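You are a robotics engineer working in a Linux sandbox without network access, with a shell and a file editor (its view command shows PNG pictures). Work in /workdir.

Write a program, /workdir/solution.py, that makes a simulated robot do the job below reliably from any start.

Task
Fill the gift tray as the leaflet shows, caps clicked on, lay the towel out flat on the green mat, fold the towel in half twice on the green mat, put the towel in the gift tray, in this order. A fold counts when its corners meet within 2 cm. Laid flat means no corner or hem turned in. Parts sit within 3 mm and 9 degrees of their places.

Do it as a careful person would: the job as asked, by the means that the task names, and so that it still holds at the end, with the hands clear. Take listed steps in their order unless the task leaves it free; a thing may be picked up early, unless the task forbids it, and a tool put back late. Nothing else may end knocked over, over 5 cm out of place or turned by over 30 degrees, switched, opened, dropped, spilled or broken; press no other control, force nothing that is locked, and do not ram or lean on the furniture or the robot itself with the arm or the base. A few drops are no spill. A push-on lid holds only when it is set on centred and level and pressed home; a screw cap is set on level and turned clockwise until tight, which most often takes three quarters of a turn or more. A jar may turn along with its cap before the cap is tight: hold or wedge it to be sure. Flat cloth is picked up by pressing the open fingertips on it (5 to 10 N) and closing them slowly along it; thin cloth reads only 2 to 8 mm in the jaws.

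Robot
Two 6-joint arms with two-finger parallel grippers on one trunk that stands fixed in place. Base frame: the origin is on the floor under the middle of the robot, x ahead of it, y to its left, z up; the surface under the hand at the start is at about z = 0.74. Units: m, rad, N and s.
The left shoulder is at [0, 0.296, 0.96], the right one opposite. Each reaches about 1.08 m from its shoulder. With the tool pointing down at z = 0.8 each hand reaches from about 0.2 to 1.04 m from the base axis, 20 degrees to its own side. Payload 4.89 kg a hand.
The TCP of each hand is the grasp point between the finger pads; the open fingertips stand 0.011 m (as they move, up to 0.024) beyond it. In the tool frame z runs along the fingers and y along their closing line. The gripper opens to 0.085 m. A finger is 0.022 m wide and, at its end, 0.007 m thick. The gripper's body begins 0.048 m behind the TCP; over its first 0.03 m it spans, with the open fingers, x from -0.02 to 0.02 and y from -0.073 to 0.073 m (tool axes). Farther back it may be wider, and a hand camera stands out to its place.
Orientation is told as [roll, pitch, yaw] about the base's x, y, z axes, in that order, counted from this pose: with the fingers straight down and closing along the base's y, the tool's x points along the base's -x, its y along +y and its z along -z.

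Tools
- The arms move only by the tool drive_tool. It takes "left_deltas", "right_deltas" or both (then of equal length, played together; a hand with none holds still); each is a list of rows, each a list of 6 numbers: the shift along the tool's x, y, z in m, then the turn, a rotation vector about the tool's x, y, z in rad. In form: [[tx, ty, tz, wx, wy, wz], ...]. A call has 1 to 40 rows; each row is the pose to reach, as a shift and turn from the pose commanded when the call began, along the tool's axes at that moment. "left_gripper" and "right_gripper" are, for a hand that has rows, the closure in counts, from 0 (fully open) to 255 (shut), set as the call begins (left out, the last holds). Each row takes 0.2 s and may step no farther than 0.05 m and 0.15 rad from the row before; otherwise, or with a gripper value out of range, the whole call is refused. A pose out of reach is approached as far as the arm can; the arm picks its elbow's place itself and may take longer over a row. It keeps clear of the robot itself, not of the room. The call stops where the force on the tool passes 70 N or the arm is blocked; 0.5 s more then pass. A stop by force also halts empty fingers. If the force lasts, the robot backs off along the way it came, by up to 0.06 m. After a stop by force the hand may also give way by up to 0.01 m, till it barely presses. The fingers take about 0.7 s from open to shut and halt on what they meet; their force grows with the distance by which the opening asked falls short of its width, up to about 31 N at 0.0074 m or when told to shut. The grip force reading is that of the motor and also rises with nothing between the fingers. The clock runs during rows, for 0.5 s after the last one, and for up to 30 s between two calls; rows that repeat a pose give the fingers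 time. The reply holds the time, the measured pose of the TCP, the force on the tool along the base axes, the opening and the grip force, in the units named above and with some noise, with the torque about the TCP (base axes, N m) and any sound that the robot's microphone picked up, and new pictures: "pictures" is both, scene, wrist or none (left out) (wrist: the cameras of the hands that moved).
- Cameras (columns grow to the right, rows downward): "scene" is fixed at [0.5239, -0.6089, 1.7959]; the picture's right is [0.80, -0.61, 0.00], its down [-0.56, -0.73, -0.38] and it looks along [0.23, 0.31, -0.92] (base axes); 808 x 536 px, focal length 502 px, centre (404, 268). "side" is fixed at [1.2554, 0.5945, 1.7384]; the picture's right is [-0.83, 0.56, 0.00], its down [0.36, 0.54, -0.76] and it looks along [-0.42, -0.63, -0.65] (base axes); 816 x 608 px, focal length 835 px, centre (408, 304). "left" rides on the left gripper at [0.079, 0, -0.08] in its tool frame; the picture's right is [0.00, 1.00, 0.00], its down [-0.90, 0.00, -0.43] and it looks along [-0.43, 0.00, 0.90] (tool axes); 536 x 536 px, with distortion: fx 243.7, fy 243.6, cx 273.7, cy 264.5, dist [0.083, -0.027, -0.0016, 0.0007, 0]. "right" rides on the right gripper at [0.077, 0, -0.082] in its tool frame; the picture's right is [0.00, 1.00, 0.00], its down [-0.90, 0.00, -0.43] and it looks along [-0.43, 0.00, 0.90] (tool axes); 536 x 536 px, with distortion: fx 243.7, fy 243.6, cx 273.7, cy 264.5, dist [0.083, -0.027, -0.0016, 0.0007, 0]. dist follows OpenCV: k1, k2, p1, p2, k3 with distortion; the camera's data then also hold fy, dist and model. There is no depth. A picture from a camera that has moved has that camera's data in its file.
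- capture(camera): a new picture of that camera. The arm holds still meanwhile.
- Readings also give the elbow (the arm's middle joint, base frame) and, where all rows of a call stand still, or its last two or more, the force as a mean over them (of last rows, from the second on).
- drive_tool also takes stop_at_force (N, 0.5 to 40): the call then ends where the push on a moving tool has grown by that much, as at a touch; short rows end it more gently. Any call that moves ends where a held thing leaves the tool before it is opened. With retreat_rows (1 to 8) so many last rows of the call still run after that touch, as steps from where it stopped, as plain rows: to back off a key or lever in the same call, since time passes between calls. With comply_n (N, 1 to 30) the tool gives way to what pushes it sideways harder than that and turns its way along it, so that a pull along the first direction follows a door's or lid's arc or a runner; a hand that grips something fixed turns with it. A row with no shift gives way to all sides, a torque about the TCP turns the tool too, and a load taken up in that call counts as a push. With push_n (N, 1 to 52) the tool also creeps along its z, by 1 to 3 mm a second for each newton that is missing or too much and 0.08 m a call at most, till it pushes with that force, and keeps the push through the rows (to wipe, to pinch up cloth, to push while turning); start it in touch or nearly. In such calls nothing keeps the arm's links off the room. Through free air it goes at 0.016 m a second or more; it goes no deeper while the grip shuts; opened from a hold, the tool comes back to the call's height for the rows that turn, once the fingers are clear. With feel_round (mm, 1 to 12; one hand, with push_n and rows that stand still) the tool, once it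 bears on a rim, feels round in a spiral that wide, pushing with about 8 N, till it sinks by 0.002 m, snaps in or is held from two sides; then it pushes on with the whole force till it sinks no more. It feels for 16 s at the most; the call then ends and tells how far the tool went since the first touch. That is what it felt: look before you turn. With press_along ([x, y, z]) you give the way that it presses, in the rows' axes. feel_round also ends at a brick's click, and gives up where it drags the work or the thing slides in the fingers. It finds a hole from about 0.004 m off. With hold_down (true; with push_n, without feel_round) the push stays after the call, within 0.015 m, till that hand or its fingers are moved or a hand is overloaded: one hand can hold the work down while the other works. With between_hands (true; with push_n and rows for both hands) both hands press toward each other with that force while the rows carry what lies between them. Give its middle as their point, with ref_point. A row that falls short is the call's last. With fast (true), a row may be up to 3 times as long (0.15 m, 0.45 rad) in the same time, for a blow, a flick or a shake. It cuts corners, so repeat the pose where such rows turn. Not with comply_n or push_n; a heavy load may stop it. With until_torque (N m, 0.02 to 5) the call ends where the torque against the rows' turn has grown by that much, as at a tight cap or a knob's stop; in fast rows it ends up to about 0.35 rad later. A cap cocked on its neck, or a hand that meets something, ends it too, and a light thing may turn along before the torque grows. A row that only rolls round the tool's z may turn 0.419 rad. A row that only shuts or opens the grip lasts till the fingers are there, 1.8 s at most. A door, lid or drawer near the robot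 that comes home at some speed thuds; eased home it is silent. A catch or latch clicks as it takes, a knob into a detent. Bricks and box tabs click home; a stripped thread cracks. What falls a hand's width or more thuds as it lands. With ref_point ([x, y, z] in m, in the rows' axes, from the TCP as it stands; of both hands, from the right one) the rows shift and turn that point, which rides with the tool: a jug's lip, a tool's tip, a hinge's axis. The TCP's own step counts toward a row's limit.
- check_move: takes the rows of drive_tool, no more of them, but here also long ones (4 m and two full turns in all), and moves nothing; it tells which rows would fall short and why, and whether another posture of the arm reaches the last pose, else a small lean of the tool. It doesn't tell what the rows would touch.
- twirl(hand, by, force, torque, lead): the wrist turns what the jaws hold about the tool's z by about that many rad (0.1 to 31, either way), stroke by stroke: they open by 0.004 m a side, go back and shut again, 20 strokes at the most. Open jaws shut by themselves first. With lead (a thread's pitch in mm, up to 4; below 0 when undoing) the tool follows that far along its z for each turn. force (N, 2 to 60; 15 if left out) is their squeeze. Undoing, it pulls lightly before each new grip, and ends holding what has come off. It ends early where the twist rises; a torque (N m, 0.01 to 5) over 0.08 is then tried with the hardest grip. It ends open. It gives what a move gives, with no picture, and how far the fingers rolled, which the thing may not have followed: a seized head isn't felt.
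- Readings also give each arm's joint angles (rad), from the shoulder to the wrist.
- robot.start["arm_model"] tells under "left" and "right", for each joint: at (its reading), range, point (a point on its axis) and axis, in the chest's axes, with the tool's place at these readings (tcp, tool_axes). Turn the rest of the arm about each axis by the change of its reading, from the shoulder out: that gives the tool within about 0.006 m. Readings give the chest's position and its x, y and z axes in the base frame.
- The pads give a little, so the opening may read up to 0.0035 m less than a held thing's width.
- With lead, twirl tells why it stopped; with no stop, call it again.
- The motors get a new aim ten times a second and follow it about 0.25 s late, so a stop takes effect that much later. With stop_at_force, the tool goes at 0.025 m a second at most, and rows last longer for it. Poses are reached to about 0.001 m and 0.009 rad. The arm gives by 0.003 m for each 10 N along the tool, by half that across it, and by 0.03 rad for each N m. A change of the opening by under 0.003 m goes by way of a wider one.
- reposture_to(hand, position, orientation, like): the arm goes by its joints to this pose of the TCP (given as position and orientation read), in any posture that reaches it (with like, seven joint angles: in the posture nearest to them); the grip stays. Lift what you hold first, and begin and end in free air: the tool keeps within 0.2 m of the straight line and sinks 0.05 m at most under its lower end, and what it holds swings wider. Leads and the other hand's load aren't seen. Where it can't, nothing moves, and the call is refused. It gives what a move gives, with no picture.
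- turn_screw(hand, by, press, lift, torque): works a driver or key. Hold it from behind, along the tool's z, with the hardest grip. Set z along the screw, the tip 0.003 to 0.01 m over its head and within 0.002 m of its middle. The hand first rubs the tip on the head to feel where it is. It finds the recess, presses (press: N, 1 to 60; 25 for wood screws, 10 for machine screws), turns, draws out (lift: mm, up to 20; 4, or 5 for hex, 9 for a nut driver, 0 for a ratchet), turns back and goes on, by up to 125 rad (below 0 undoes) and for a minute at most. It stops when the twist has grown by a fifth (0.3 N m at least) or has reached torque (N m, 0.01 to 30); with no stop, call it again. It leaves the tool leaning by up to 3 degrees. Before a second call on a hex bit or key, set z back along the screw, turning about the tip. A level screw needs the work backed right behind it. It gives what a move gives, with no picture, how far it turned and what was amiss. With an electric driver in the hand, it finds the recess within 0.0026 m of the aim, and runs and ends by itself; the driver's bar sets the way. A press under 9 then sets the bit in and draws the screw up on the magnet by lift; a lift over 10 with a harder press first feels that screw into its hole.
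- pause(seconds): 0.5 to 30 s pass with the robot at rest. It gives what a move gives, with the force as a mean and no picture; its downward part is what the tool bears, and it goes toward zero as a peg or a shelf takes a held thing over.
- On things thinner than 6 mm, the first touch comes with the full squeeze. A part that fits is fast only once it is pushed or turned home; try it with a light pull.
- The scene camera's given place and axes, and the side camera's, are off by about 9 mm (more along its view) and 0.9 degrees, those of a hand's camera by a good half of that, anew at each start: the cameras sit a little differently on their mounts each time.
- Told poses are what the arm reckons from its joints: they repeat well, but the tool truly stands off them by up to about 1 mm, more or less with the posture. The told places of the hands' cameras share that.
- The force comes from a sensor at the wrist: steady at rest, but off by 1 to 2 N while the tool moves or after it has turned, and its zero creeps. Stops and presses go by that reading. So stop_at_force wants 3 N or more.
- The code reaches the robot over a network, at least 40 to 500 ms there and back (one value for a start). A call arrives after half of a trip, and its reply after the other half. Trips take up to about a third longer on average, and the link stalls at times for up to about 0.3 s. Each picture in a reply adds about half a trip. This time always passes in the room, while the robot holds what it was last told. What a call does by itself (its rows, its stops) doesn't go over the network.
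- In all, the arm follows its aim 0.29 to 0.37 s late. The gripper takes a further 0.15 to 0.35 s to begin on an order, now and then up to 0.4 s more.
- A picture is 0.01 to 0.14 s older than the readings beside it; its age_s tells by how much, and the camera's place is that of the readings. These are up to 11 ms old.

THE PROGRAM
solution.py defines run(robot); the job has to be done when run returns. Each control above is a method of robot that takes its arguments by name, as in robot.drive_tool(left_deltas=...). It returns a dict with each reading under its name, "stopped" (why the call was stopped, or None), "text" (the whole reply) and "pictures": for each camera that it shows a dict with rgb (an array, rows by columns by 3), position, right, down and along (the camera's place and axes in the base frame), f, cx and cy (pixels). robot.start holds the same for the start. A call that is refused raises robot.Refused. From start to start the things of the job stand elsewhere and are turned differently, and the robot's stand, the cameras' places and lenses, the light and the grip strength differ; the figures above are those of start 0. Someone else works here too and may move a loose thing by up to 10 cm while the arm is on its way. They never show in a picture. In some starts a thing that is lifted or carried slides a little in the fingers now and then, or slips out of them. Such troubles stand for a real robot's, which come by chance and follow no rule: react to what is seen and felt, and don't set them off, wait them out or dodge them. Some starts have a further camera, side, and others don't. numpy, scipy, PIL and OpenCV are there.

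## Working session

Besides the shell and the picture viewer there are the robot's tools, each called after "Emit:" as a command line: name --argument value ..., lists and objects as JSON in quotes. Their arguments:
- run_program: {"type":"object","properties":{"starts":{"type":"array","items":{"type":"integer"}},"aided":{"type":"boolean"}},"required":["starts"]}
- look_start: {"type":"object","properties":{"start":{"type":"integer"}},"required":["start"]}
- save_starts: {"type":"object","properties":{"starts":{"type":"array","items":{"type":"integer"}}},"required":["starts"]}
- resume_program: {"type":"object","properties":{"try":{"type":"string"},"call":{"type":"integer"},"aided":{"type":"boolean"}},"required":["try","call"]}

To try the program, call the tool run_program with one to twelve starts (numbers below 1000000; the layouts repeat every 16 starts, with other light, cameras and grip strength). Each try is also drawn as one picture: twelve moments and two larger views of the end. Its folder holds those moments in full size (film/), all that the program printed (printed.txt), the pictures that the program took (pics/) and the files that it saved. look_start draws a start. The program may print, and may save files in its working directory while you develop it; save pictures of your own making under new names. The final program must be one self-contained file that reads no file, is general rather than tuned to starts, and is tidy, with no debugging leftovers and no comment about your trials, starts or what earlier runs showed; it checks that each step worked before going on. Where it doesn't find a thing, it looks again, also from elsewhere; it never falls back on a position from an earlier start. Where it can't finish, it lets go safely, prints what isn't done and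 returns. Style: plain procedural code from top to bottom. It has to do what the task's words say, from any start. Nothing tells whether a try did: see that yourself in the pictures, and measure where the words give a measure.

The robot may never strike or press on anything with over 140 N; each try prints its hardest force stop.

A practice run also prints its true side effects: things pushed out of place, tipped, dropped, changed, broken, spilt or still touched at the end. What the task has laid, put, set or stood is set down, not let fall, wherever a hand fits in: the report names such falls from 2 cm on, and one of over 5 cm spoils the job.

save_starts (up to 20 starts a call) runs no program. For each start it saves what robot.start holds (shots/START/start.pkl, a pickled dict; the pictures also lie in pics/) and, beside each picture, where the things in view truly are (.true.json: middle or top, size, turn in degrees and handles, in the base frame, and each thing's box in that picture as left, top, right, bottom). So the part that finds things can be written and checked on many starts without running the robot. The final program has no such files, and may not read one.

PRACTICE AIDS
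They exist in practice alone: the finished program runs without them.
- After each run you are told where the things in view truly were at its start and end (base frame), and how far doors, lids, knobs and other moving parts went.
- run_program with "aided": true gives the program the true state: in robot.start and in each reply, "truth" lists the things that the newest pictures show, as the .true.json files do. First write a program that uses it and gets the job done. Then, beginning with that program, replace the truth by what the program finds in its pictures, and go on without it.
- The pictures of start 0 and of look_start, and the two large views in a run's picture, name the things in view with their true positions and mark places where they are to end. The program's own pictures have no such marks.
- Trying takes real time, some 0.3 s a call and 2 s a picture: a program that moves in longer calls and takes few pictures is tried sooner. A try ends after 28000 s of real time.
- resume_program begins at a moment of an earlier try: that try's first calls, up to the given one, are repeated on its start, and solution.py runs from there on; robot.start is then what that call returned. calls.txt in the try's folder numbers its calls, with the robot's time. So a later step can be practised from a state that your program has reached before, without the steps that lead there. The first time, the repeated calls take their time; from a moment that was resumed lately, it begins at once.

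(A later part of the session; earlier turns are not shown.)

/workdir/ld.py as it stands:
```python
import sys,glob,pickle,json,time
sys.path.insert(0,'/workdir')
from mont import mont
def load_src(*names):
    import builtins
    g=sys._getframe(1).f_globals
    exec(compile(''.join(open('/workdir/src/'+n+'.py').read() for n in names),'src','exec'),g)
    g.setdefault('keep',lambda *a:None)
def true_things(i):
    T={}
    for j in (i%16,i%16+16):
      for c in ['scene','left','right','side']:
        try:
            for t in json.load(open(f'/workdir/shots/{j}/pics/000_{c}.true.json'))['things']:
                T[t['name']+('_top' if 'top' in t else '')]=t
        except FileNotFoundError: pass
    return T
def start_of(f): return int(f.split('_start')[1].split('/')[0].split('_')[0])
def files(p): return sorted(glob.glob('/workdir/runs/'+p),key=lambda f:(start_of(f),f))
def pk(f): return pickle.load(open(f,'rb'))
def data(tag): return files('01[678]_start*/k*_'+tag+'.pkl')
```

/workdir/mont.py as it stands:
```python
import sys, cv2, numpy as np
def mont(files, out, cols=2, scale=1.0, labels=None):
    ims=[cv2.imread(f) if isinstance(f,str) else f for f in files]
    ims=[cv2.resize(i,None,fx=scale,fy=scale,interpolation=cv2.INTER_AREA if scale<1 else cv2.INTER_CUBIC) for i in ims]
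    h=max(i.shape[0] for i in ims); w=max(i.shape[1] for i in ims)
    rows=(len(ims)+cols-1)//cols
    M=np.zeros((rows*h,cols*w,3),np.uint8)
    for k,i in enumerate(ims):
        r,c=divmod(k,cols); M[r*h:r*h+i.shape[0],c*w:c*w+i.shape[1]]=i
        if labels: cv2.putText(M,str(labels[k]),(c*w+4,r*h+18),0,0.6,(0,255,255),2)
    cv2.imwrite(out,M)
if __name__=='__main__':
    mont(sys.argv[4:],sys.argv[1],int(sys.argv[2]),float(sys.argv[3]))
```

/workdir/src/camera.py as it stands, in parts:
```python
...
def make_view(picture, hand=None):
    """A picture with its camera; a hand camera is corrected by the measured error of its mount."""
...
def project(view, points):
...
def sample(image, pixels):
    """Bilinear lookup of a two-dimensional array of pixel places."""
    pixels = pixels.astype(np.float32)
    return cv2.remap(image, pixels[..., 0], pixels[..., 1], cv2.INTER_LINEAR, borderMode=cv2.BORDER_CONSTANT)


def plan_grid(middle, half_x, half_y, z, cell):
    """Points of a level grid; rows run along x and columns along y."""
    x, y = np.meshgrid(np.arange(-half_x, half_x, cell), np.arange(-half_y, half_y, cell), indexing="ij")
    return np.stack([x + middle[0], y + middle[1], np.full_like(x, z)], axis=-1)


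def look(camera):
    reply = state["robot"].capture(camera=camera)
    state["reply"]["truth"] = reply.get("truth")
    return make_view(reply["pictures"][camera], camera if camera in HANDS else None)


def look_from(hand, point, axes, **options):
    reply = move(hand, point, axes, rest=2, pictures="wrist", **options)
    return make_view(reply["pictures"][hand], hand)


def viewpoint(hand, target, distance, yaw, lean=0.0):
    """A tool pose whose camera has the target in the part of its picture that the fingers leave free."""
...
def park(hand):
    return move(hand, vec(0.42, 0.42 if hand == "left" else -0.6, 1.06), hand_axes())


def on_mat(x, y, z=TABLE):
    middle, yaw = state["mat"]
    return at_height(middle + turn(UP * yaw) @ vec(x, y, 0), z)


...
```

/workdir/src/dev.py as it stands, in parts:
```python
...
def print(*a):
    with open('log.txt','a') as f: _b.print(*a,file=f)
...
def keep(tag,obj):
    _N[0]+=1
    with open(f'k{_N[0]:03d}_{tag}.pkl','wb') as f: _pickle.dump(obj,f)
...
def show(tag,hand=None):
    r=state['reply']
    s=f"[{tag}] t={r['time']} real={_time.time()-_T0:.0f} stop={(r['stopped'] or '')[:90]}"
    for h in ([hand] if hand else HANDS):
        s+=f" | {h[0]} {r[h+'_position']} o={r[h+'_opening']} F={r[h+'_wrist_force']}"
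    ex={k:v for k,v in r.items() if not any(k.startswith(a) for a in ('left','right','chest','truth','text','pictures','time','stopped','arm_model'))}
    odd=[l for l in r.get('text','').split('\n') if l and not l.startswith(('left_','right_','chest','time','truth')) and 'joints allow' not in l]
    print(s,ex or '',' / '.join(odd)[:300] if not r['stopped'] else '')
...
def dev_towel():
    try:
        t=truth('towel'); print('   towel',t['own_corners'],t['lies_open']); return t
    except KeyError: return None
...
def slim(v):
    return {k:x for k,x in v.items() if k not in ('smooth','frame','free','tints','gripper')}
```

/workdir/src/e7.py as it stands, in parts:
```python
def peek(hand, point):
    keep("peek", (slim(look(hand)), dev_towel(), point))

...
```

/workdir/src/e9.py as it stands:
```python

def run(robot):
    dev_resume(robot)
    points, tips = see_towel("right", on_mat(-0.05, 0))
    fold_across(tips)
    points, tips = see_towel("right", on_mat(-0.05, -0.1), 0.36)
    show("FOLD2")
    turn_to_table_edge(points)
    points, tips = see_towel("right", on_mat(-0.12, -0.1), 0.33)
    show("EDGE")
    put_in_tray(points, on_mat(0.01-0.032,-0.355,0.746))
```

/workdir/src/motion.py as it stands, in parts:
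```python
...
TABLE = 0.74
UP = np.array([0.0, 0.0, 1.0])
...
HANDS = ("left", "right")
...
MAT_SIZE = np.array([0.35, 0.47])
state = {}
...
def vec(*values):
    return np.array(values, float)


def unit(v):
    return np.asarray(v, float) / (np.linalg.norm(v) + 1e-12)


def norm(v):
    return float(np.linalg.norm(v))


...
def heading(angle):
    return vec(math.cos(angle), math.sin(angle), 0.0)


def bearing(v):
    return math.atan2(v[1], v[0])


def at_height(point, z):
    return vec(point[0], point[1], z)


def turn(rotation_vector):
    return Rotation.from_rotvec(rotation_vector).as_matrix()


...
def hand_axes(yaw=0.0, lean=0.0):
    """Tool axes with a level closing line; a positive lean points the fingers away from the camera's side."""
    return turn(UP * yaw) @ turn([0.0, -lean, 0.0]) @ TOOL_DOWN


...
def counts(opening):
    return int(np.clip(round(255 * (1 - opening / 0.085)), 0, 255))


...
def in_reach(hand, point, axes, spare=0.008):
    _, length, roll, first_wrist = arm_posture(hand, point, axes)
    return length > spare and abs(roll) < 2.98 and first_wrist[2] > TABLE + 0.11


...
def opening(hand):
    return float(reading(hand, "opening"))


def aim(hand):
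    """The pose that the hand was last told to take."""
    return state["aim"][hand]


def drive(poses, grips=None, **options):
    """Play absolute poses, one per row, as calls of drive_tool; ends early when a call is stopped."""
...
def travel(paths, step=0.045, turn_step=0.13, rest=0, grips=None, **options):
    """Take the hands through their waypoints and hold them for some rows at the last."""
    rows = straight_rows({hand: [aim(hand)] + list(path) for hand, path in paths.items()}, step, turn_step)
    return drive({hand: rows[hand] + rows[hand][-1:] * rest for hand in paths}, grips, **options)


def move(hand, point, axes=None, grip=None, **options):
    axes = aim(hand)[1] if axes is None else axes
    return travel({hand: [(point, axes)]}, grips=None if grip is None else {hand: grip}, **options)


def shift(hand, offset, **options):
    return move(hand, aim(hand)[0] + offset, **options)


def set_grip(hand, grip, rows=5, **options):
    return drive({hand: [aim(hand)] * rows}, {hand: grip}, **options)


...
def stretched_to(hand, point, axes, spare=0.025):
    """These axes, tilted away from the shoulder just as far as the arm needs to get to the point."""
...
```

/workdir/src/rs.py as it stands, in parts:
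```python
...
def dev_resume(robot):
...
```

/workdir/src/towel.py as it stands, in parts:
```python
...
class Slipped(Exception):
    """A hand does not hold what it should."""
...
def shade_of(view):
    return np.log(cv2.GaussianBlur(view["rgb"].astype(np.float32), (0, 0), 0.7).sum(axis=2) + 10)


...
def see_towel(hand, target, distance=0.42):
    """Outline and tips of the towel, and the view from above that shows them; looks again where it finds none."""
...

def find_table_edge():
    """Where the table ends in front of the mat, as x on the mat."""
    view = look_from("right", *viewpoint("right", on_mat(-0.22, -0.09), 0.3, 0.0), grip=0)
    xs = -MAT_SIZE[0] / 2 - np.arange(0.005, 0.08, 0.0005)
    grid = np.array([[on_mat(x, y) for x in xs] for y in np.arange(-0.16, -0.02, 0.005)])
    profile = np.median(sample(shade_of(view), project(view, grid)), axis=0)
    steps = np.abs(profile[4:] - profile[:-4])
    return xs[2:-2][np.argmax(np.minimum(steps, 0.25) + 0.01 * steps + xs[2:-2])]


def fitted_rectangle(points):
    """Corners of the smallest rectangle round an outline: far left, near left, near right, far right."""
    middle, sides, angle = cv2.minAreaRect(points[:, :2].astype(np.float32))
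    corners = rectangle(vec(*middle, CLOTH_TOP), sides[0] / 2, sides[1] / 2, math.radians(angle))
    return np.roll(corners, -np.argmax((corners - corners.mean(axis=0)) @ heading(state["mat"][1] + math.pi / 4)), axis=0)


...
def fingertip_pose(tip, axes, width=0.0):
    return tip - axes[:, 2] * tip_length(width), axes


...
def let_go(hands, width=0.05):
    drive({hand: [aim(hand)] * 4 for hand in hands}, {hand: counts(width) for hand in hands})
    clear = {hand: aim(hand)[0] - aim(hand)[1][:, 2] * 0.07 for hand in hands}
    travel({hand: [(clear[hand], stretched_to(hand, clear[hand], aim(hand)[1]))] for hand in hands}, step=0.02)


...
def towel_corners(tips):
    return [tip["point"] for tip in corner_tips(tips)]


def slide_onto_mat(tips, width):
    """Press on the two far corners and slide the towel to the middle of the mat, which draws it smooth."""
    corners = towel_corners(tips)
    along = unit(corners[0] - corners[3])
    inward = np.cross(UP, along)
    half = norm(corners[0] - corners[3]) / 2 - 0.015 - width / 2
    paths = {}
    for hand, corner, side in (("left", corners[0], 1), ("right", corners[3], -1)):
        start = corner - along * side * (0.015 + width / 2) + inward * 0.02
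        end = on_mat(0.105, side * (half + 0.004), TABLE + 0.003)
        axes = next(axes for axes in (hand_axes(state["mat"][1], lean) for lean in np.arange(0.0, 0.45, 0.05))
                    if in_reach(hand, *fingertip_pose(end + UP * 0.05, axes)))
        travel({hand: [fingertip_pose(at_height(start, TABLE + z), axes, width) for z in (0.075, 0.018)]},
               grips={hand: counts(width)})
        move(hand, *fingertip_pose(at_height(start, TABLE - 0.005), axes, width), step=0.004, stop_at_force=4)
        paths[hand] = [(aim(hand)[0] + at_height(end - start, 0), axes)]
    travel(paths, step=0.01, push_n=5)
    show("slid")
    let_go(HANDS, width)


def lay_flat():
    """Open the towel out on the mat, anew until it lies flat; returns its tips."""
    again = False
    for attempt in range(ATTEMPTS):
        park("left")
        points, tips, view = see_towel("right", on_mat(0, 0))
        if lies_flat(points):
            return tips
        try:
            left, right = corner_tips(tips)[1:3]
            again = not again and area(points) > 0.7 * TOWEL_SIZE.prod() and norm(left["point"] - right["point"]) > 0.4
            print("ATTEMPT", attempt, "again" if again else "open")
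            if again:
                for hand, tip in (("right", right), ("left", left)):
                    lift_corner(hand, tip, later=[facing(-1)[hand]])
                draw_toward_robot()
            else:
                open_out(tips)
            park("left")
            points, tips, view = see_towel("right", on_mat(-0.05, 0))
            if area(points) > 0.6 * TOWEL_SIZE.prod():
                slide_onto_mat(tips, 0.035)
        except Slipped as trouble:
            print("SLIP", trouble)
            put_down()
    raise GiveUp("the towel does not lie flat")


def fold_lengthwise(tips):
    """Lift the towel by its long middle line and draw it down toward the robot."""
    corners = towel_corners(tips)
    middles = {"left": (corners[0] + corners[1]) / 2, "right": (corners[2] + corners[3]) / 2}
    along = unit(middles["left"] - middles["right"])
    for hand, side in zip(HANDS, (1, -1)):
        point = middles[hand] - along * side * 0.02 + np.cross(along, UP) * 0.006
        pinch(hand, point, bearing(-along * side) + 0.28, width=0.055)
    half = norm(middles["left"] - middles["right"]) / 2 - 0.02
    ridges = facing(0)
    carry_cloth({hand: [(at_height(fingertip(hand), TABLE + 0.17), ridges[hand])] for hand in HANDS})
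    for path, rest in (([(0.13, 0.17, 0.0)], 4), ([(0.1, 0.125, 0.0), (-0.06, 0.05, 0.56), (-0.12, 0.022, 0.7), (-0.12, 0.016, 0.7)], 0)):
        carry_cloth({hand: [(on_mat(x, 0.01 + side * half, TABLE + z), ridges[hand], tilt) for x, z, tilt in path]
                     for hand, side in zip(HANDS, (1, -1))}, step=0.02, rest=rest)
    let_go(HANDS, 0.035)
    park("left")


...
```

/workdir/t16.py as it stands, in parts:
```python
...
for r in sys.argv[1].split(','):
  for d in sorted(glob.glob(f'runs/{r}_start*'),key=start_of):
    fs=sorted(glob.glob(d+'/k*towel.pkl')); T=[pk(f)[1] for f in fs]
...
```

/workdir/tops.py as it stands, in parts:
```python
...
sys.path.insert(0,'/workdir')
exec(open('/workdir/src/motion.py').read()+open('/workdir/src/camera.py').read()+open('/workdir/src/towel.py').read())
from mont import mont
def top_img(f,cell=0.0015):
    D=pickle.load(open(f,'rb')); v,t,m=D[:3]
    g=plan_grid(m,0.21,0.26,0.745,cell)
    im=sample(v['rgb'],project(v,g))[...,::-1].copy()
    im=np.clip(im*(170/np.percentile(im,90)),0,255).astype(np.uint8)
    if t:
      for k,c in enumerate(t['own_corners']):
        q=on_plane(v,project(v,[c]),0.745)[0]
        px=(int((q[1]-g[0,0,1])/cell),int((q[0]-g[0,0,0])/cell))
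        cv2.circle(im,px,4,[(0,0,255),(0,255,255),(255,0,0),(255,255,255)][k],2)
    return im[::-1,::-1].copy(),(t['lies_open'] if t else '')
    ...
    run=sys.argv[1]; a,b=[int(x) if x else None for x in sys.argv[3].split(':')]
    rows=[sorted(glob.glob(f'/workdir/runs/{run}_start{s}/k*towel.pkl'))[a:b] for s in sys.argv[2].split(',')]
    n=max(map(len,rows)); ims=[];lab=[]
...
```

```bash
cd /workdir && cat > t17.py <<'EOF'
from ld import *
load_src('motion','camera')
S=pk('shots/0/start.pkl')
for h in ('left','right'):
    for j in S['arm_model'][h]['joints'] if 'joints' in S['arm_model'][h] else []: print(h,j)
if 'joints' not in S['arm_model']['left']: print(S['arm_model'])
ims=[]
for i in range(16):
    S=pk(f'shots/{i}/start.pkl'); v=make_view(S['pictures']['scene'])
    T=true_things(i); m=np.array(T['green mat_top']['top'])
    g=plan_grid(m+vec(0.1,0.15,0),0.36,0.3,0.74,0.003)
    im=sample(v['rgb'],project(v,g))[::-1,::-1,::-1].copy()
    for y in (0.235,0.3,0.35): cv2.line(im,(int((0.45-y)/0.003),0),(int((0.45-y)/0.003),30),(0,0,255),1)
    ims.append(im)
mont(ims,'v/a.png',8,1.0,[str(i) for i in range(16)])
EOF
python t17.py
```

```text
{'left': {'at': [0.45256, 0.33301, 0.0, 1.46381, 1.79647, 1.57062, 0.45291], 'range': [[-2.96706, 2.96706], [-1.65806, 1.95477], [0.0, 0.0], [0.03491, 2.86234], [-1.15192, 4.76475], [-2.96706, 2.96706], [-3.05433, 3.05433]], 'point': [[0.06, 0.42, 0.0], [-0.0003, 0.2959, 0.0], [-0.0003, 0.2959, 0.0], [0.1819, 0.353, 0.4016], [0.5255, 0.1859, 0.3138], [0.47, 0.0717, 0.3138], [0.5599, 0.028, 0.2138]], 'axis': [[0.0, 0.0, -1.0], [0.4372, 0.8994, 0.0], [0.0, 0.0, 0.0], [0.4372, 0.8994, 0.0], [-0.4372, -0.8994, 0.0], [0.8994, -0.4372, -0.0003], [0.0004, 0.0001, 1.0]], 'slides': [False, False, False, False, False, False, False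], 'tcp': [0.5598, 0.028, 0.0717], 'tool_axes': [[-1.0, -0.0004, 0.0004], [-0.0004, 1.0, -0.0001], [-0.0004, -0.0001, -1.0]]}, 'right': {'at': [-0.40596, 0.04643, 0.0, 1.71863, 1.76488, 1.5708, -0.40649], 'range': [[-2.96706, 2.96706], [-1.65806, 1.95477], [0.0, 0.0], [0.03491, 2.86234], [-1.15192, 4.76475], [-2.96706, 2.96706], [-3.05433, 3.05433]], 'point': [[0.06, -0.42, 0.0], [0.1145, -0.2932, 0.0], [0.1145, -0.2932, 0.0], [0.0809, -0.4214, 0.4245], [0.4342, -0.5732, 0.3489], [0.4844, -0.4566, 0.3489], [0.5763, -0.496, 0.2488]], 'axis': [[0.0, 0.0, 1.0], [0.3949, 0.9187, 0.0], [0.0, 0.0, 0.0], [0.3949, 0.9187, 0.0], [-0.3949, -0.9187, 0.0], [-0.9187, 0.3949, 0.0002], [-0.0002, 0.0001, -1.0]], 'slides': [False, False, False, False, False, False, False], 'tcp': [0.5762, -0.496, 0.1068], 'tool_axes': [[-1.0, -0.0005, 0.0002], [-0.0005, 1.0, 0.0001], [-0.0002, 0.0001, -1.0]]}}
```

View /workdir/v/a.png

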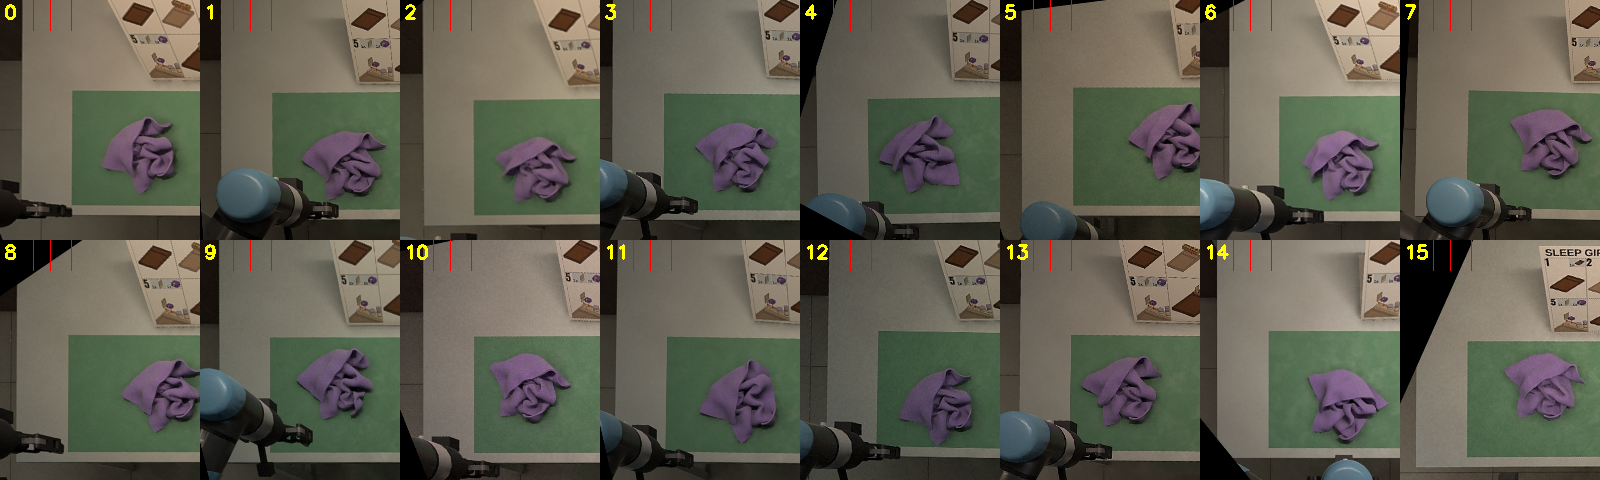

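```bash
cd /workdir && cp src/towel.py src/towel_v3.py && python - <<'EOF'
s=open('src/towel.py').read()
def rep(a,b,new):
    global s
    i=s.index(a); j=s.index(b,i) if b else len(s); s=s[:i]+new+s[j:]
rep('def find_table_edge','def fitted_rectangle','''def find_table_edge(hand, rim, outward):
    """A point on the table's edge, sought outward from a point on the rim of the mat."""
    view = look_from(hand, *viewpoint(hand, rim + outward * 0.08, 0.33, 0.0), grip=0)
    steps = np.arange(0.005, 0.22, 0.0005)
    grid = np.array([rim + np.cross(UP, outward) * side + np.outer(steps, outward) for side in np.arange(-0.06, 0.06, 0.005)])
    profile = np.median(sample(shade_of(view), project(view, grid)), axis=0)
    jumps = np.abs(profile[4:] - profile[:-4])
    return rim + outward * steps[2:-2][np.argmax(np.minimum(jumps, 0.25) + 0.01 * jumps - 0.5 * steps[2:-2])]


''')
rep('def slide_onto_mat','def lay_flat','''def press_on(hand, point, axes, width):
    """Set the open fingertips on the cloth."""
    travel({hand: [fingertip_pose(at_height(point, TABLE + z), axes, width) for z in (0.085, 0.035)]}, grips={hand: counts(width)})
    move(hand, *fingertip_pose(at_height(point, TABLE - 0.005), axes, width), step=0.004, stop_at_force=4)


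def slide(moves, width, yaw=0.0):
    """Press on the cloth and slide it; moves gives each hand the place where it begins and where it ends."""
    paths = {}
    for hand, (start, end) in moves.items():
        axes = next(axes for axes in (hand_axes(state["mat"][1] + yaw, lean) for lean in np.arange(0.0, 0.9, 0.05))
                    if all(in_reach(hand, *fingertip_pose(at_height(p, TABLE + 0.05), axes)) for p in (start, end)))
        press_on(hand, start, axes, width)
        paths[hand] = [(aim(hand)[0] + at_height(end - start, 0), axes)]
    travel(paths, step=0.01, push_n=5)
    show("slid")
    let_go(moves, width)


def slide_onto_mat(tips):
    """Slide the towel by its two far corners to the middle of the mat, which draws it smooth."""
    corners = towel_corners(tips)
    along = unit(corners[0] - corners[3])
    half = norm(corners[0] - corners[3]) / 2 - 0.028
    slide({hand: (corner - along * side * 0.032 + np.cross(UP, along) * 0.02, on_mat(0.105, side * half))
           for hand, corner, side in (("left", corners[0], 1), ("right", corners[3], -1))}, 0.035)


''')
s=s.replace("slide_onto_mat(tips, 0.035)","slide_onto_mat(tips)")
rep('def fold_lengthwise',None,'''# ---------------------------------------------------------------- folding, with the cloth held flat between the fingers

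OVERHANG = 0.042
LAYER = 0.006


def flat_grip(hand, tip, way, lean):
    """The pose of a hand whose fingers lie above and below the cloth; lean turns them from straight down toward way."""
    axes = turn(np.cross(way, UP) * lean) @ hand_axes(bearing(way) + (math.pi / 2 if hand == "left" else -math.pi / 2))
    return fingertip_pose(tip, stretched_to(hand, tip - axes[:, 2] * 0.024, axes, 0.01))


def grip_overhang(tips, way, lean):
    """Close the fingers from above and below on cloth that stands out over the table's edge."""
    back = UP * math.cos(lean) - way * math.sin(lean)
    travel({hand: [flat_grip(hand, tip + back * 0.058 + UP * z, way, lean) for z in (0.14, 0.0)] for hand, tip in tips.items()},
           grips={hand: counts(0.07) for hand in tips})
    show("before")
    travel({hand: [flat_grip(hand, tip, way, lean)] for hand, tip in tips.items()}, step=0.006, stop_at_force=5)
    drive({hand: [aim(hand)] * 5 for hand in tips}, {hand: 255 for hand in tips})
    show("gripped"); dev_towel()
    for hand in tips: keep("peek", (slim(look(hand)), dev_towel(), None))
    if min(opening(hand) for hand in tips) < 0.0015:
        raise Slipped("the towel is not in the fingers")


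def fold_over(corners, edge, way, lean, layers):
    """Fold the cloth that stands out over an edge; corners gives each hand the point that it takes and where that is to go."""
    tips, ends = {}, {}
    for hand, (corner, goal) in corners.items():
        depth = (edge - corner) @ way - 0.004
        tips[hand] = at_height(corner + way * depth, TABLE + layers * LAYER / 2)
        ends[hand] = at_height(goal - way * (depth + 0.007), TABLE + 1.5 * layers * LAYER + 0.012)
    grip_overhang(tips, way, lean)

    def arch(hand, share):
        leg = ends[hand] - tips[hand]
        return flat_grip(hand, tips[hand] + leg * share + UP * 0.33 * norm(leg) * math.sin(math.pi * share), way,
                         np.interp(share, [0.0, 0.55, 1.0], [lean, 0.0, -0.4]))

    reply = travel({hand: [arch(hand, share) for share in np.linspace(0.1, 1.0, 10)] for hand in tips}, step=0.015, rest=2)
    show("folded")
    for hand in tips: keep("peek", (slim(look(hand)), dev_towel(), None))
    if reply["stopped"] or min(opening(hand) for hand in tips) < 0.0015:
        raise Slipped("the towel left the fingers")
    drive({hand: [aim(hand)] * 4 for hand in tips}, {hand: counts(0.03) for hand in tips})
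    travel({hand: [flat_grip(hand, ends[hand] + way * x + UP * z, way, -0.4) for x, z in ((0.03, 0.006), (0.05, 0.02), (0.05, 0.08))]
            for hand in tips}, step=0.012)


def fold_lengthwise(tips, edge):
    """Draw the near hem over the table's near edge and lay it on the far hem."""
    way, along = heading(state["mat"][1]), heading(state["mat"][1] + math.pi / 2)
    moves = {}
    for hand, corner, side in zip(HANDS, towel_corners(tips)[1:3], (1, -1)):
        start = corner + way * (OVERHANG + 0.02) - along * side * 0.035
        moves[hand] = start, start + way * ((edge - corner) @ way - OVERHANG) + along * side * 0.002
    slide(moves, 0.035)
    park("left")
    far_left, near_left, near_right, far_right = towel_corners(see_towel("right", on_mat(-0.11, 0))[1])
    shear = -along * 1.5 * LAYER
    fold_over({"left": (near_left - along * 0.025, far_left - along * 0.025 + shear),
               "right": (near_right + along * 0.025, far_right + along * 0.025 + shear)}, edge, way, 1.0, 1)
    park("left")


def fold_across(tips, edge):
    """Draw the left end of the strip over the table's left edge and lay it on the right end."""
    across, way = heading(state["mat"][1]), heading(state["mat"][1] - math.pi / 2)
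    end = np.mean(towel_corners(tips)[:2], axis=0)
    start = end + way * (OVERHANG + 0.025)
    park("right")
    slide({"left": (start, start + way * ((edge - end) @ way - OVERHANG))}, 0.08, -math.pi / 2)
    far_left, near_left, near_right, far_right = towel_corners(see_towel("left", on_mat(-0.03, 0.2))[1])
    fold_over({"left": (far_left + unit(near_left - far_left) * 0.05,
                        far_right + unit(near_right - far_right) * 0.05 - way * 1.5 * LAYER)}, edge, way, 1.2, 2)
    park("left")


def turn_to_table_edge(points, edge):
    """Press on the folded towel and turn it so that its open end stands out over the table's near edge."""
    corners = fitted_rectangle(points)
    length, way = norm(corners[3] - corners[0]), heading(state["mat"][1])
    press_on("right", corners.mean(axis=0), hand_axes(bearing(corners[3] - corners[0]) + math.pi / 2), 0.085)
    end = at_height(edge + way * (length / 2 - OVERHANG - 0.005), aim("right")[0][2])
    turned = hand_axes(state["mat"][1] - math.pi / 2)
    travel({"right": [(end + way * 0.06, turned), (end, turned)]}, step=0.008, turn_step=0.08, push_n=6, rest=2)
    show("turned", "right")
    shift("right", UP * 0.06, step=0.02)


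def put_in_tray(points, edge, goal):
    corners = fitted_rectangle(points)
    way, along = heading(state["mat"][1]), heading(state["mat"][1] + math.pi / 2)
    end = (corners[1] + corners[2]) / 2 - along * 0.012
    depth = (edge - end) @ way - 0.004
    tip = at_height(end + way * depth, TABLE + 2 * LAYER)
    grip_overhang({"right": tip}, way, 1.25)
    travel({"right": [flat_grip("right", tip + way * x + UP * z, way, lean)
                      for x, z, lean in ((0.01, 0.04, 1.05), (0.08, 0.13, 0.55), (0.15, 0.24, 0.0))]}, step=0.02)
    show("lifted", "right"); dev_towel()
    spine = goal + way * 0.108 - along * 0.015
    hanging = norm(corners[0] - corners[1]) - depth

    def over(x, z, lean):
        return flat_grip("right", spine - way * x + UP * z, way, lean)

    travel({"right": [over(0.02, hanging + 0.07, 0.0)]}, step=0.02, rest=5)
    travel({"right": [over(0.02, hanging, 0.0), over(0.05, hanging - 0.04, 0.2), over(hanging - 0.055, 0.07, 0.45),
                      over(hanging - 0.006, 0.024, 0.5)]}, step=0.012, rest=2)
    show("laid", "right")
    set_grip("right", counts(0.035), rows=4)
    travel({"right": [over(hanging + 0.025, 0.05, 0.5), over(hanging + 0.045, 0.11, 0.5)]}, step=0.012)
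    view = look_from("right", *viewpoint("right", goal, 0.36, 0.0), grip=0)
    keep("towel", (view, dev_towel(), goal, None))
''')
open('src/towel.py','w').write(s)
open('src/e9.py','w').write('''
def rest_of_towel(tips):
    near = find_table_edge("right", on_mat(-MAT_SIZE[0] / 2, -0.02), -heading(state["mat"][1]))
    left = find_table_edge("left", on_mat(0, MAT_SIZE[1] / 2), heading(state["mat"][1] + math.pi / 2))
    print("edges", near - on_mat(0, 0), left - on_mat(0, 0))
    fold_lengthwise(tips, near)
    points, tips, view = see_towel("right", on_mat(-0.03, 0))
    show("FOLD1")
    fold_across(tips, left)
    points, tips, view = see_towel("right", on_mat(-0.03, 0.1), 0.33)
    show("FOLD2")
    turn_to_table_edge(points, near)
    points, tips, view = see_towel("right", near + vec(0.06, 0, 0), 0.33)
    show("EDGE")
    put_in_tray(points, near, on_mat(0.01-0.032,-0.355,0.746))

def run(robot):
    dev_resume(robot)
    try:
        rest_of_towel(see_towel("right", on_mat(0, 0))[1])
    except Slipped as e:
        print("SLIP", e)
''')
EOF
python rs.py 039 FLAT 0 0; ./build.sh motion.py camera.py shapes.py towel.py dev.py rs.py e9.py
```

```text
039_start0 (70, 211.2)
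039_start1 (97, 282.4)
039_start10 (109, 322.3)
039_start12 (115, 354.5)
039_start14 (70, 196.7)
039_start15 (70, 195.7)
039_start2 (64, 178.0)
039_start3 (121, 377.2)
039_start4 (113, 335.3)
039_start5 (64, 187.5)
039_start7 (70, 197.4)
039_start8 (88, 272.9)
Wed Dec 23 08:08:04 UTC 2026
```

Emit:
resume_program --try "039_start2" --call 64 --aided true

```text
start 2: the program ran to its end; ended at 221 s after 20 calls; force stops 0; side effects: face towel is still touched; picture: runs/040_start2/film.png
truly, at the start (base frame, m): cork insert middle [0.85, -0.686, 0.767], turned -180.0 degrees; mist bottle middle [0.678, -0.644, 0.791], turned -76.0 degrees; balm tin middle [0.79, -0.623, 0.767], turned 26.0 degrees; gift case middle [0.97, -0.621, 0.755], turned 176.0 degrees; gift card middle [0.637, -0.685, 0.777], turned -180.0 degrees; mist cap middle [0.613, -0.74, 0.751], turned 151.0 degrees; balm lid middle [0.728, -0.783, 0.746], turned 163.0 degrees; towel middle [0.742, -0.054, 0.761], its own corners [[0.653, -0.069, 0.771], [0.639, 0.015, 0.743], [0.703, 0.036, 0.782], [0.768, -0.171, 0.752]], 26% lying open; green mat top [0.775, -0.09, 0.74], turned 90.0 degrees; gift tray top [0.753, -0.445, 0.746], turned -90.0 degrees; gift board middle [0.785, -0.65, 0.75], turned -180.0 degrees
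truly, at the end (base frame, m): cork insert middle [0.85, -0.686, 0.767], turned -180.0 degrees; mist bottle middle [0.678, -0.644, 0.791], turned -76.0 degrees; balm tin middle [0.79, -0.623, 0.767], turned 26.0 degrees; gift case middle [0.97, -0.621, 0.755], turned 176.0 degrees; gift card middle [0.637, -0.685, 0.777], turned -180.0 degrees; mist cap middle [0.613, -0.74, 0.751], turned 151.0 degrees; balm lid middle [0.728, -0.783, 0.746], turned 163.0 degrees; towel middle [0.694, -0.088, 0.753], its own corners [[0.636, 0.104, 0.805], [0.8, 0.12, 0.745], [0.802, -0.297, 0.743], [0.63, -0.29, 0.77]], 63% lying open; green mat top [0.775, -0.09, 0.74], turned 90.0 degrees; gift tray top [0.753, -0.445, 0.746], turned -90.0 degrees; gift tray middle [0.785, -0.445, 0.752], turned -90.0 degrees; gift board middle [0.785, -0.65, 0.75], turned -180.0 degrees; gift leaflet middle [1.087, -0.347, 0.873], turned -88.0 degrees
```

```bash
cd /workdir; cut -c1-260 runs/040_start2/log.txt; cat > pe.py <<'EOF'
# pe.py RUN1,RUN2.. scale first cols : montage of peek pictures + top views
from ld import *
import sys,cv2,numpy as np
import tops
ims=[];lab=[];n=0
for r in sys.argv[1].split(','):
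  for d in sorted(glob.glob(f'runs/{r}_start*')):
    fs=sorted(glob.glob(d+'/k*peek.pkl')+glob.glob(d+'/k*towel.pkl'))[int(sys.argv[3]) if len(sys.argv)>3 else 0:]
    n=max(n,len(fs))
    for f in fs:
        v,t=pk(f)[:2]
        if 'peek' in f:
            im=v['rgb'][...,::-1]; im=np.clip(im*(170/np.percentile(im,90)),0,255).astype(np.uint8)[130:410,100:447]
        else: im=tops.top_img(f)[0]
        ims.append(im); lab.append(d[5:].replace('start','')+' '+f.split('/')[-1][1:4])
mont(ims,'v/a.png',int(sys.argv[4]) if len(sys.argv)>4 else n,float(sys.argv[2]),lab)
EOF
sed -i "s/    g=plan_grid(m,0.21,0.26,0.745,cell)/    m=m+(vec(0,0.18,0) if t and t['centre'][1]>m[1]+0.15 else 0)+vec(-0.05,0,0)\n    g=plan_grid(m,0.21,0.26,0.745,cell)/" tops.py; python pe.py 040 0.8 0 6
```

```text
resume 178.0 178.0 2
   towel [[0.636, 0.108, 0.759], [0.904, 0.118, 0.744], [0.903, -0.3, 0.743], [0.627, -0.298, 0.743]] 0.98
edges [-0.20548393 -0.02016439  0.        ] [-3.09999967e-04  3.87499876e-01  0.00000000e+00]
[slid] t=198.2 real=357 stop= | l [0.5919, 0.0815, 0.7665] o=0.0356 F=[2.9, -0.1, 6.0] | r [0.5897, -0.2623, 0.7669] o=0.0356 F=[1.0, 0.8, 5.0]  
   towel [[0.54, 0.105, 0.707], [0.797, 0.12, 0.744], [0.805, -0.298, 0.743], [0.546, -0.299, 0.71]] 0.94
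[before] t=211.4 real=377 stop= | l [0.4972, 0.072, 0.7857] o=0.0704 F=[1.8, 0.8, 1.2] | r [0.498, -0.2677, 0.7862] o=0.0704 F=[-0.6, -0.9, -1.3]  
[gripped] t=216.9 real=388 stop= | l [0.5448, 0.0714, 0.7559] o=0.0044 F=[-1.1, -0.5, 4.9] | r [0.5446, -0.2674, 0.7553] o=0.0044 F=[-4.2, 0.9, 2.5]  
   towel [[0.551, 0.092, 0.722], [0.794, 0.12, 0.745], [0.802, -0.298, 0.743], [0.559, -0.294, 0.709]] 0.9
   towel [[0.551, 0.092, 0.722], [0.794, 0.12, 0.745], [0.802, -0.298, 0.743], [0.559, -0.294, 0.709]] 0.9
   towel [[0.551, 0.092, 0.722], [0.794, 0.12, 0.745], [0.802, -0.298, 0.743], [0.559, -0.294, 0.709]] 0.9
[folded] t=220.4 real=404 stop=stopped in row 14 (right hand): the held thing left the tool; the commanded pose is now th | l [0.6553, 0.078, 0.8406] o=0.004 F=[-3.0, -0.2, 2.0] | r [0.6624, -0.2728, 0.8455] o=0.0 F=[-2.3, 1.0, 3.2]  
   towel [[0.636, 0.103, 0.808], [0.8, 0.12, 0.745], [0.802, -0.297, 0.743], [0.63, -0.29, 0.77]] 0.63
   towel [[0.637, 0.104, 0.805], [0.8, 0.12, 0.745], [0.802, -0.297, 0.743], [0.63, -0.29, 0.77]] 0.63
SLIP the towel left the fingers
```

View /workdir/v/a.png

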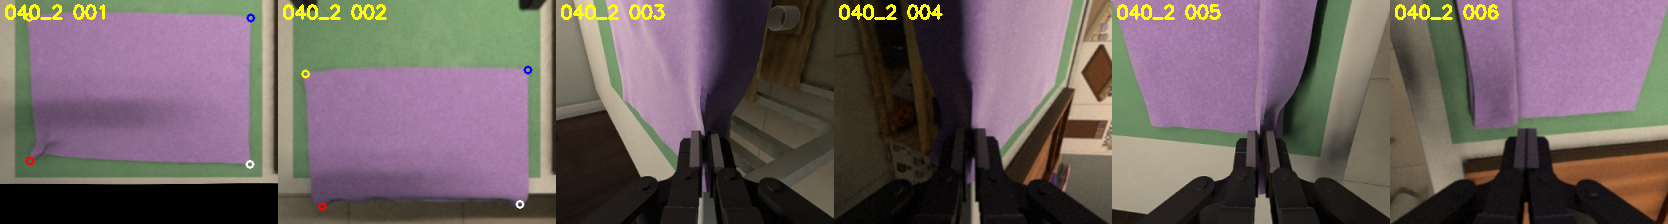

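```bash
cd /workdir && python - <<'EOF'
s=open('src/towel.py').read()
s=s.replace('''    back = UP * math.cos(lean) - way * math.sin(lean)
    travel({hand: [flat_grip(hand, tip + back * 0.058 + UP * z, way, lean) for z in (0.14, 0.0)] for hand, tip in tips.items()},
           grips={hand: counts(0.07) for hand in tips})
''','''    travel({hand: [flat_grip(hand, tip - way * 0.045 + UP * z, way, lean) for z in (0.15, 0.0)] for hand, tip in tips.items()},
           grips={hand: counts(0.06) for hand in tips})
''')
s=s.replace("OVERHANG = 0.042\n","OVERHANG = 0.027\nSHEAR = 0.009\n")
s=s.replace("start = corner + way * (OVERHANG + 0.02) - along","start = corner + way * (OVERHANG + 0.022) - along")
s=s.replace("shear = -along * 1.5 * LAYER","shear = -along * SHEAR").replace("edge, way, 1.0, 1)","edge, way, 1.1, 1)")
s=s.replace('''    start = end + way * (OVERHANG + 0.025)''','''    start = end + way * (OVERHANG + 0.03)''').replace("((edge - end) @ way - OVERHANG))}, 0.08","((edge - end) @ way - OVERHANG - SHEAR))}, 0.08")
s=s.replace("- way * 1.5 * LAYER)}, edge, way, 1.2, 2)","- way * SHEAR)}, edge, way, 1.3, 2)")
s=s.replace("(length / 2 - OVERHANG - 0.005)","(length / 2 - OVERHANG - 2 * SHEAR)")
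open('src/towel.py','w').write(s)
EOF
./build.sh motion.py camera.py shapes.py towel.py dev.py rs.py e9.py; python - <<'EOF'
from ld import *
import numpy as np
for r in ('037','039'):
  for d in sorted(glob.glob(f'runs/{r}_start*'),key=start_of):
    T=[pk(f)[1] for f in sorted(glob.glob(d+'/k*towel.pkl'))]
    k=[i for i,t in enumerate(T) if t and 0.42<t['lies_open']<0.56 and i and T[i-1] and T[i-1]['lies_open']>0.9]
    if k: t=T[k[-1]-1]; print(start_of(d),t['lies_open'],(np.array(t['own_corners'])[:,2]*1e3-740).round().astype(int),t['top_z'],end='; ')
EOF
```

```text
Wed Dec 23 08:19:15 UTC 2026
0 0.99 [ 4  3 12  3] 0.752; 1 1.0 [7 3 6 3] 0.748; 2 0.99 [7 3 8 3] 0.749; 3 0.97 [20  3 12  3] 0.76; 4 0.98 [8 6 3 3] 0.749; 5 0.99 [17  3  3  3] 0.758; 6 0.99 [6 4 3 6] 0.75; 7 0.99 [3 7 3 3] 0.751; 8 0.99 [3 5 3 3] 0.75; 12 0.98 [5 6 3 3] 0.749; 14 0.99 [19  3  7  3] 0.76; 0 1.0 [6 3 4 3] 0.747; 1 1.0 [3 3 4 3] 0.749; 2 0.98 [19  4  3  3] 0.76; 3 0.99 [3 3 3 3] 0.749; 4 0.99 [3 7 3 3] 0.751; 5 1.0 [6 3 5 3] 0.748; 7 1.0 [7 4 3 3] 0.749; 8 0.99 [7 3 3 3] 0.748; 10 0.99 [8 3 3 3] 0.756; 12 0.99 [3 3 4 3] 0.748; 14 0.99 [8 3 3 3] 0.748; 15 0.97 [21  4  4  3] 0.761; 
```

Emit:
resume_program --try "039_start2" --call 64 --aided true

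```text
start 2: the program ran to its end; ended at 339 s after 56 calls; force stops 0; side effects: none; picture: runs/041_start2/film.png
truly, at the start (base frame, m): cork insert middle [0.85, -0.686, 0.767], turned -180.0 degrees; mist bottle middle [0.678, -0.644, 0.791], turned -76.0 degrees; balm tin middle [0.79, -0.623, 0.767], turned 26.0 degrees; gift case middle [0.97, -0.621, 0.755], turned 176.0 degrees; gift card middle [0.637, -0.685, 0.777], turned -180.0 degrees; mist cap middle [0.613, -0.74, 0.751], turned 151.0 degrees; balm lid middle [0.728, -0.783, 0.746], turned 163.0 degrees; towel middle [0.742, -0.054, 0.761], its own corners [[0.653, -0.069, 0.771], [0.639, 0.015, 0.743], [0.703, 0.036, 0.782], [0.768, -0.171, 0.752]], 26% lying open; green mat top [0.775, -0.09, 0.74], turned 90.0 degrees; gift tray top [0.753, -0.445, 0.746], turned -90.0 degrees; gift board middle [0.785, -0.65, 0.75], turned -180.0 degrees
truly, at the end (base frame, m): cork insert middle [0.85, -0.686, 0.767], turned -180.0 degrees; mist bottle middle [0.678, -0.644, 0.791], turned -76.0 degrees; balm tin middle [0.79, -0.623, 0.767], turned 26.0 degrees; gift case middle [0.97, -0.621, 0.755], turned 176.0 degrees; gift card middle [0.637, -0.685, 0.777], turned -180.0 degrees; mist cap middle [0.613, -0.74, 0.751], turned 151.0 degrees; balm lid middle [0.728, -0.783, 0.746], turned 163.0 degrees; towel middle [0.769, -0.447, 0.763], its own corners [[0.671, -0.508, 0.755], [0.686, -0.517, 0.762], [0.744, -0.513, 0.75], [0.643, -0.494, 0.749]], 26% lying open; green mat top [0.775, -0.09, 0.74], turned 90.0 degrees; gift tray top [0.753, -0.445, 0.746], turned -90.0 degrees; gift tray middle [0.785, -0.445, 0.752], turned -90.0 degrees; gift board middle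 [0.785, -0.65, 0.75], turned -180.0 degrees; gift leaflet middle [1.087, -0.347, 0.873], turned -88.0 degrees
```

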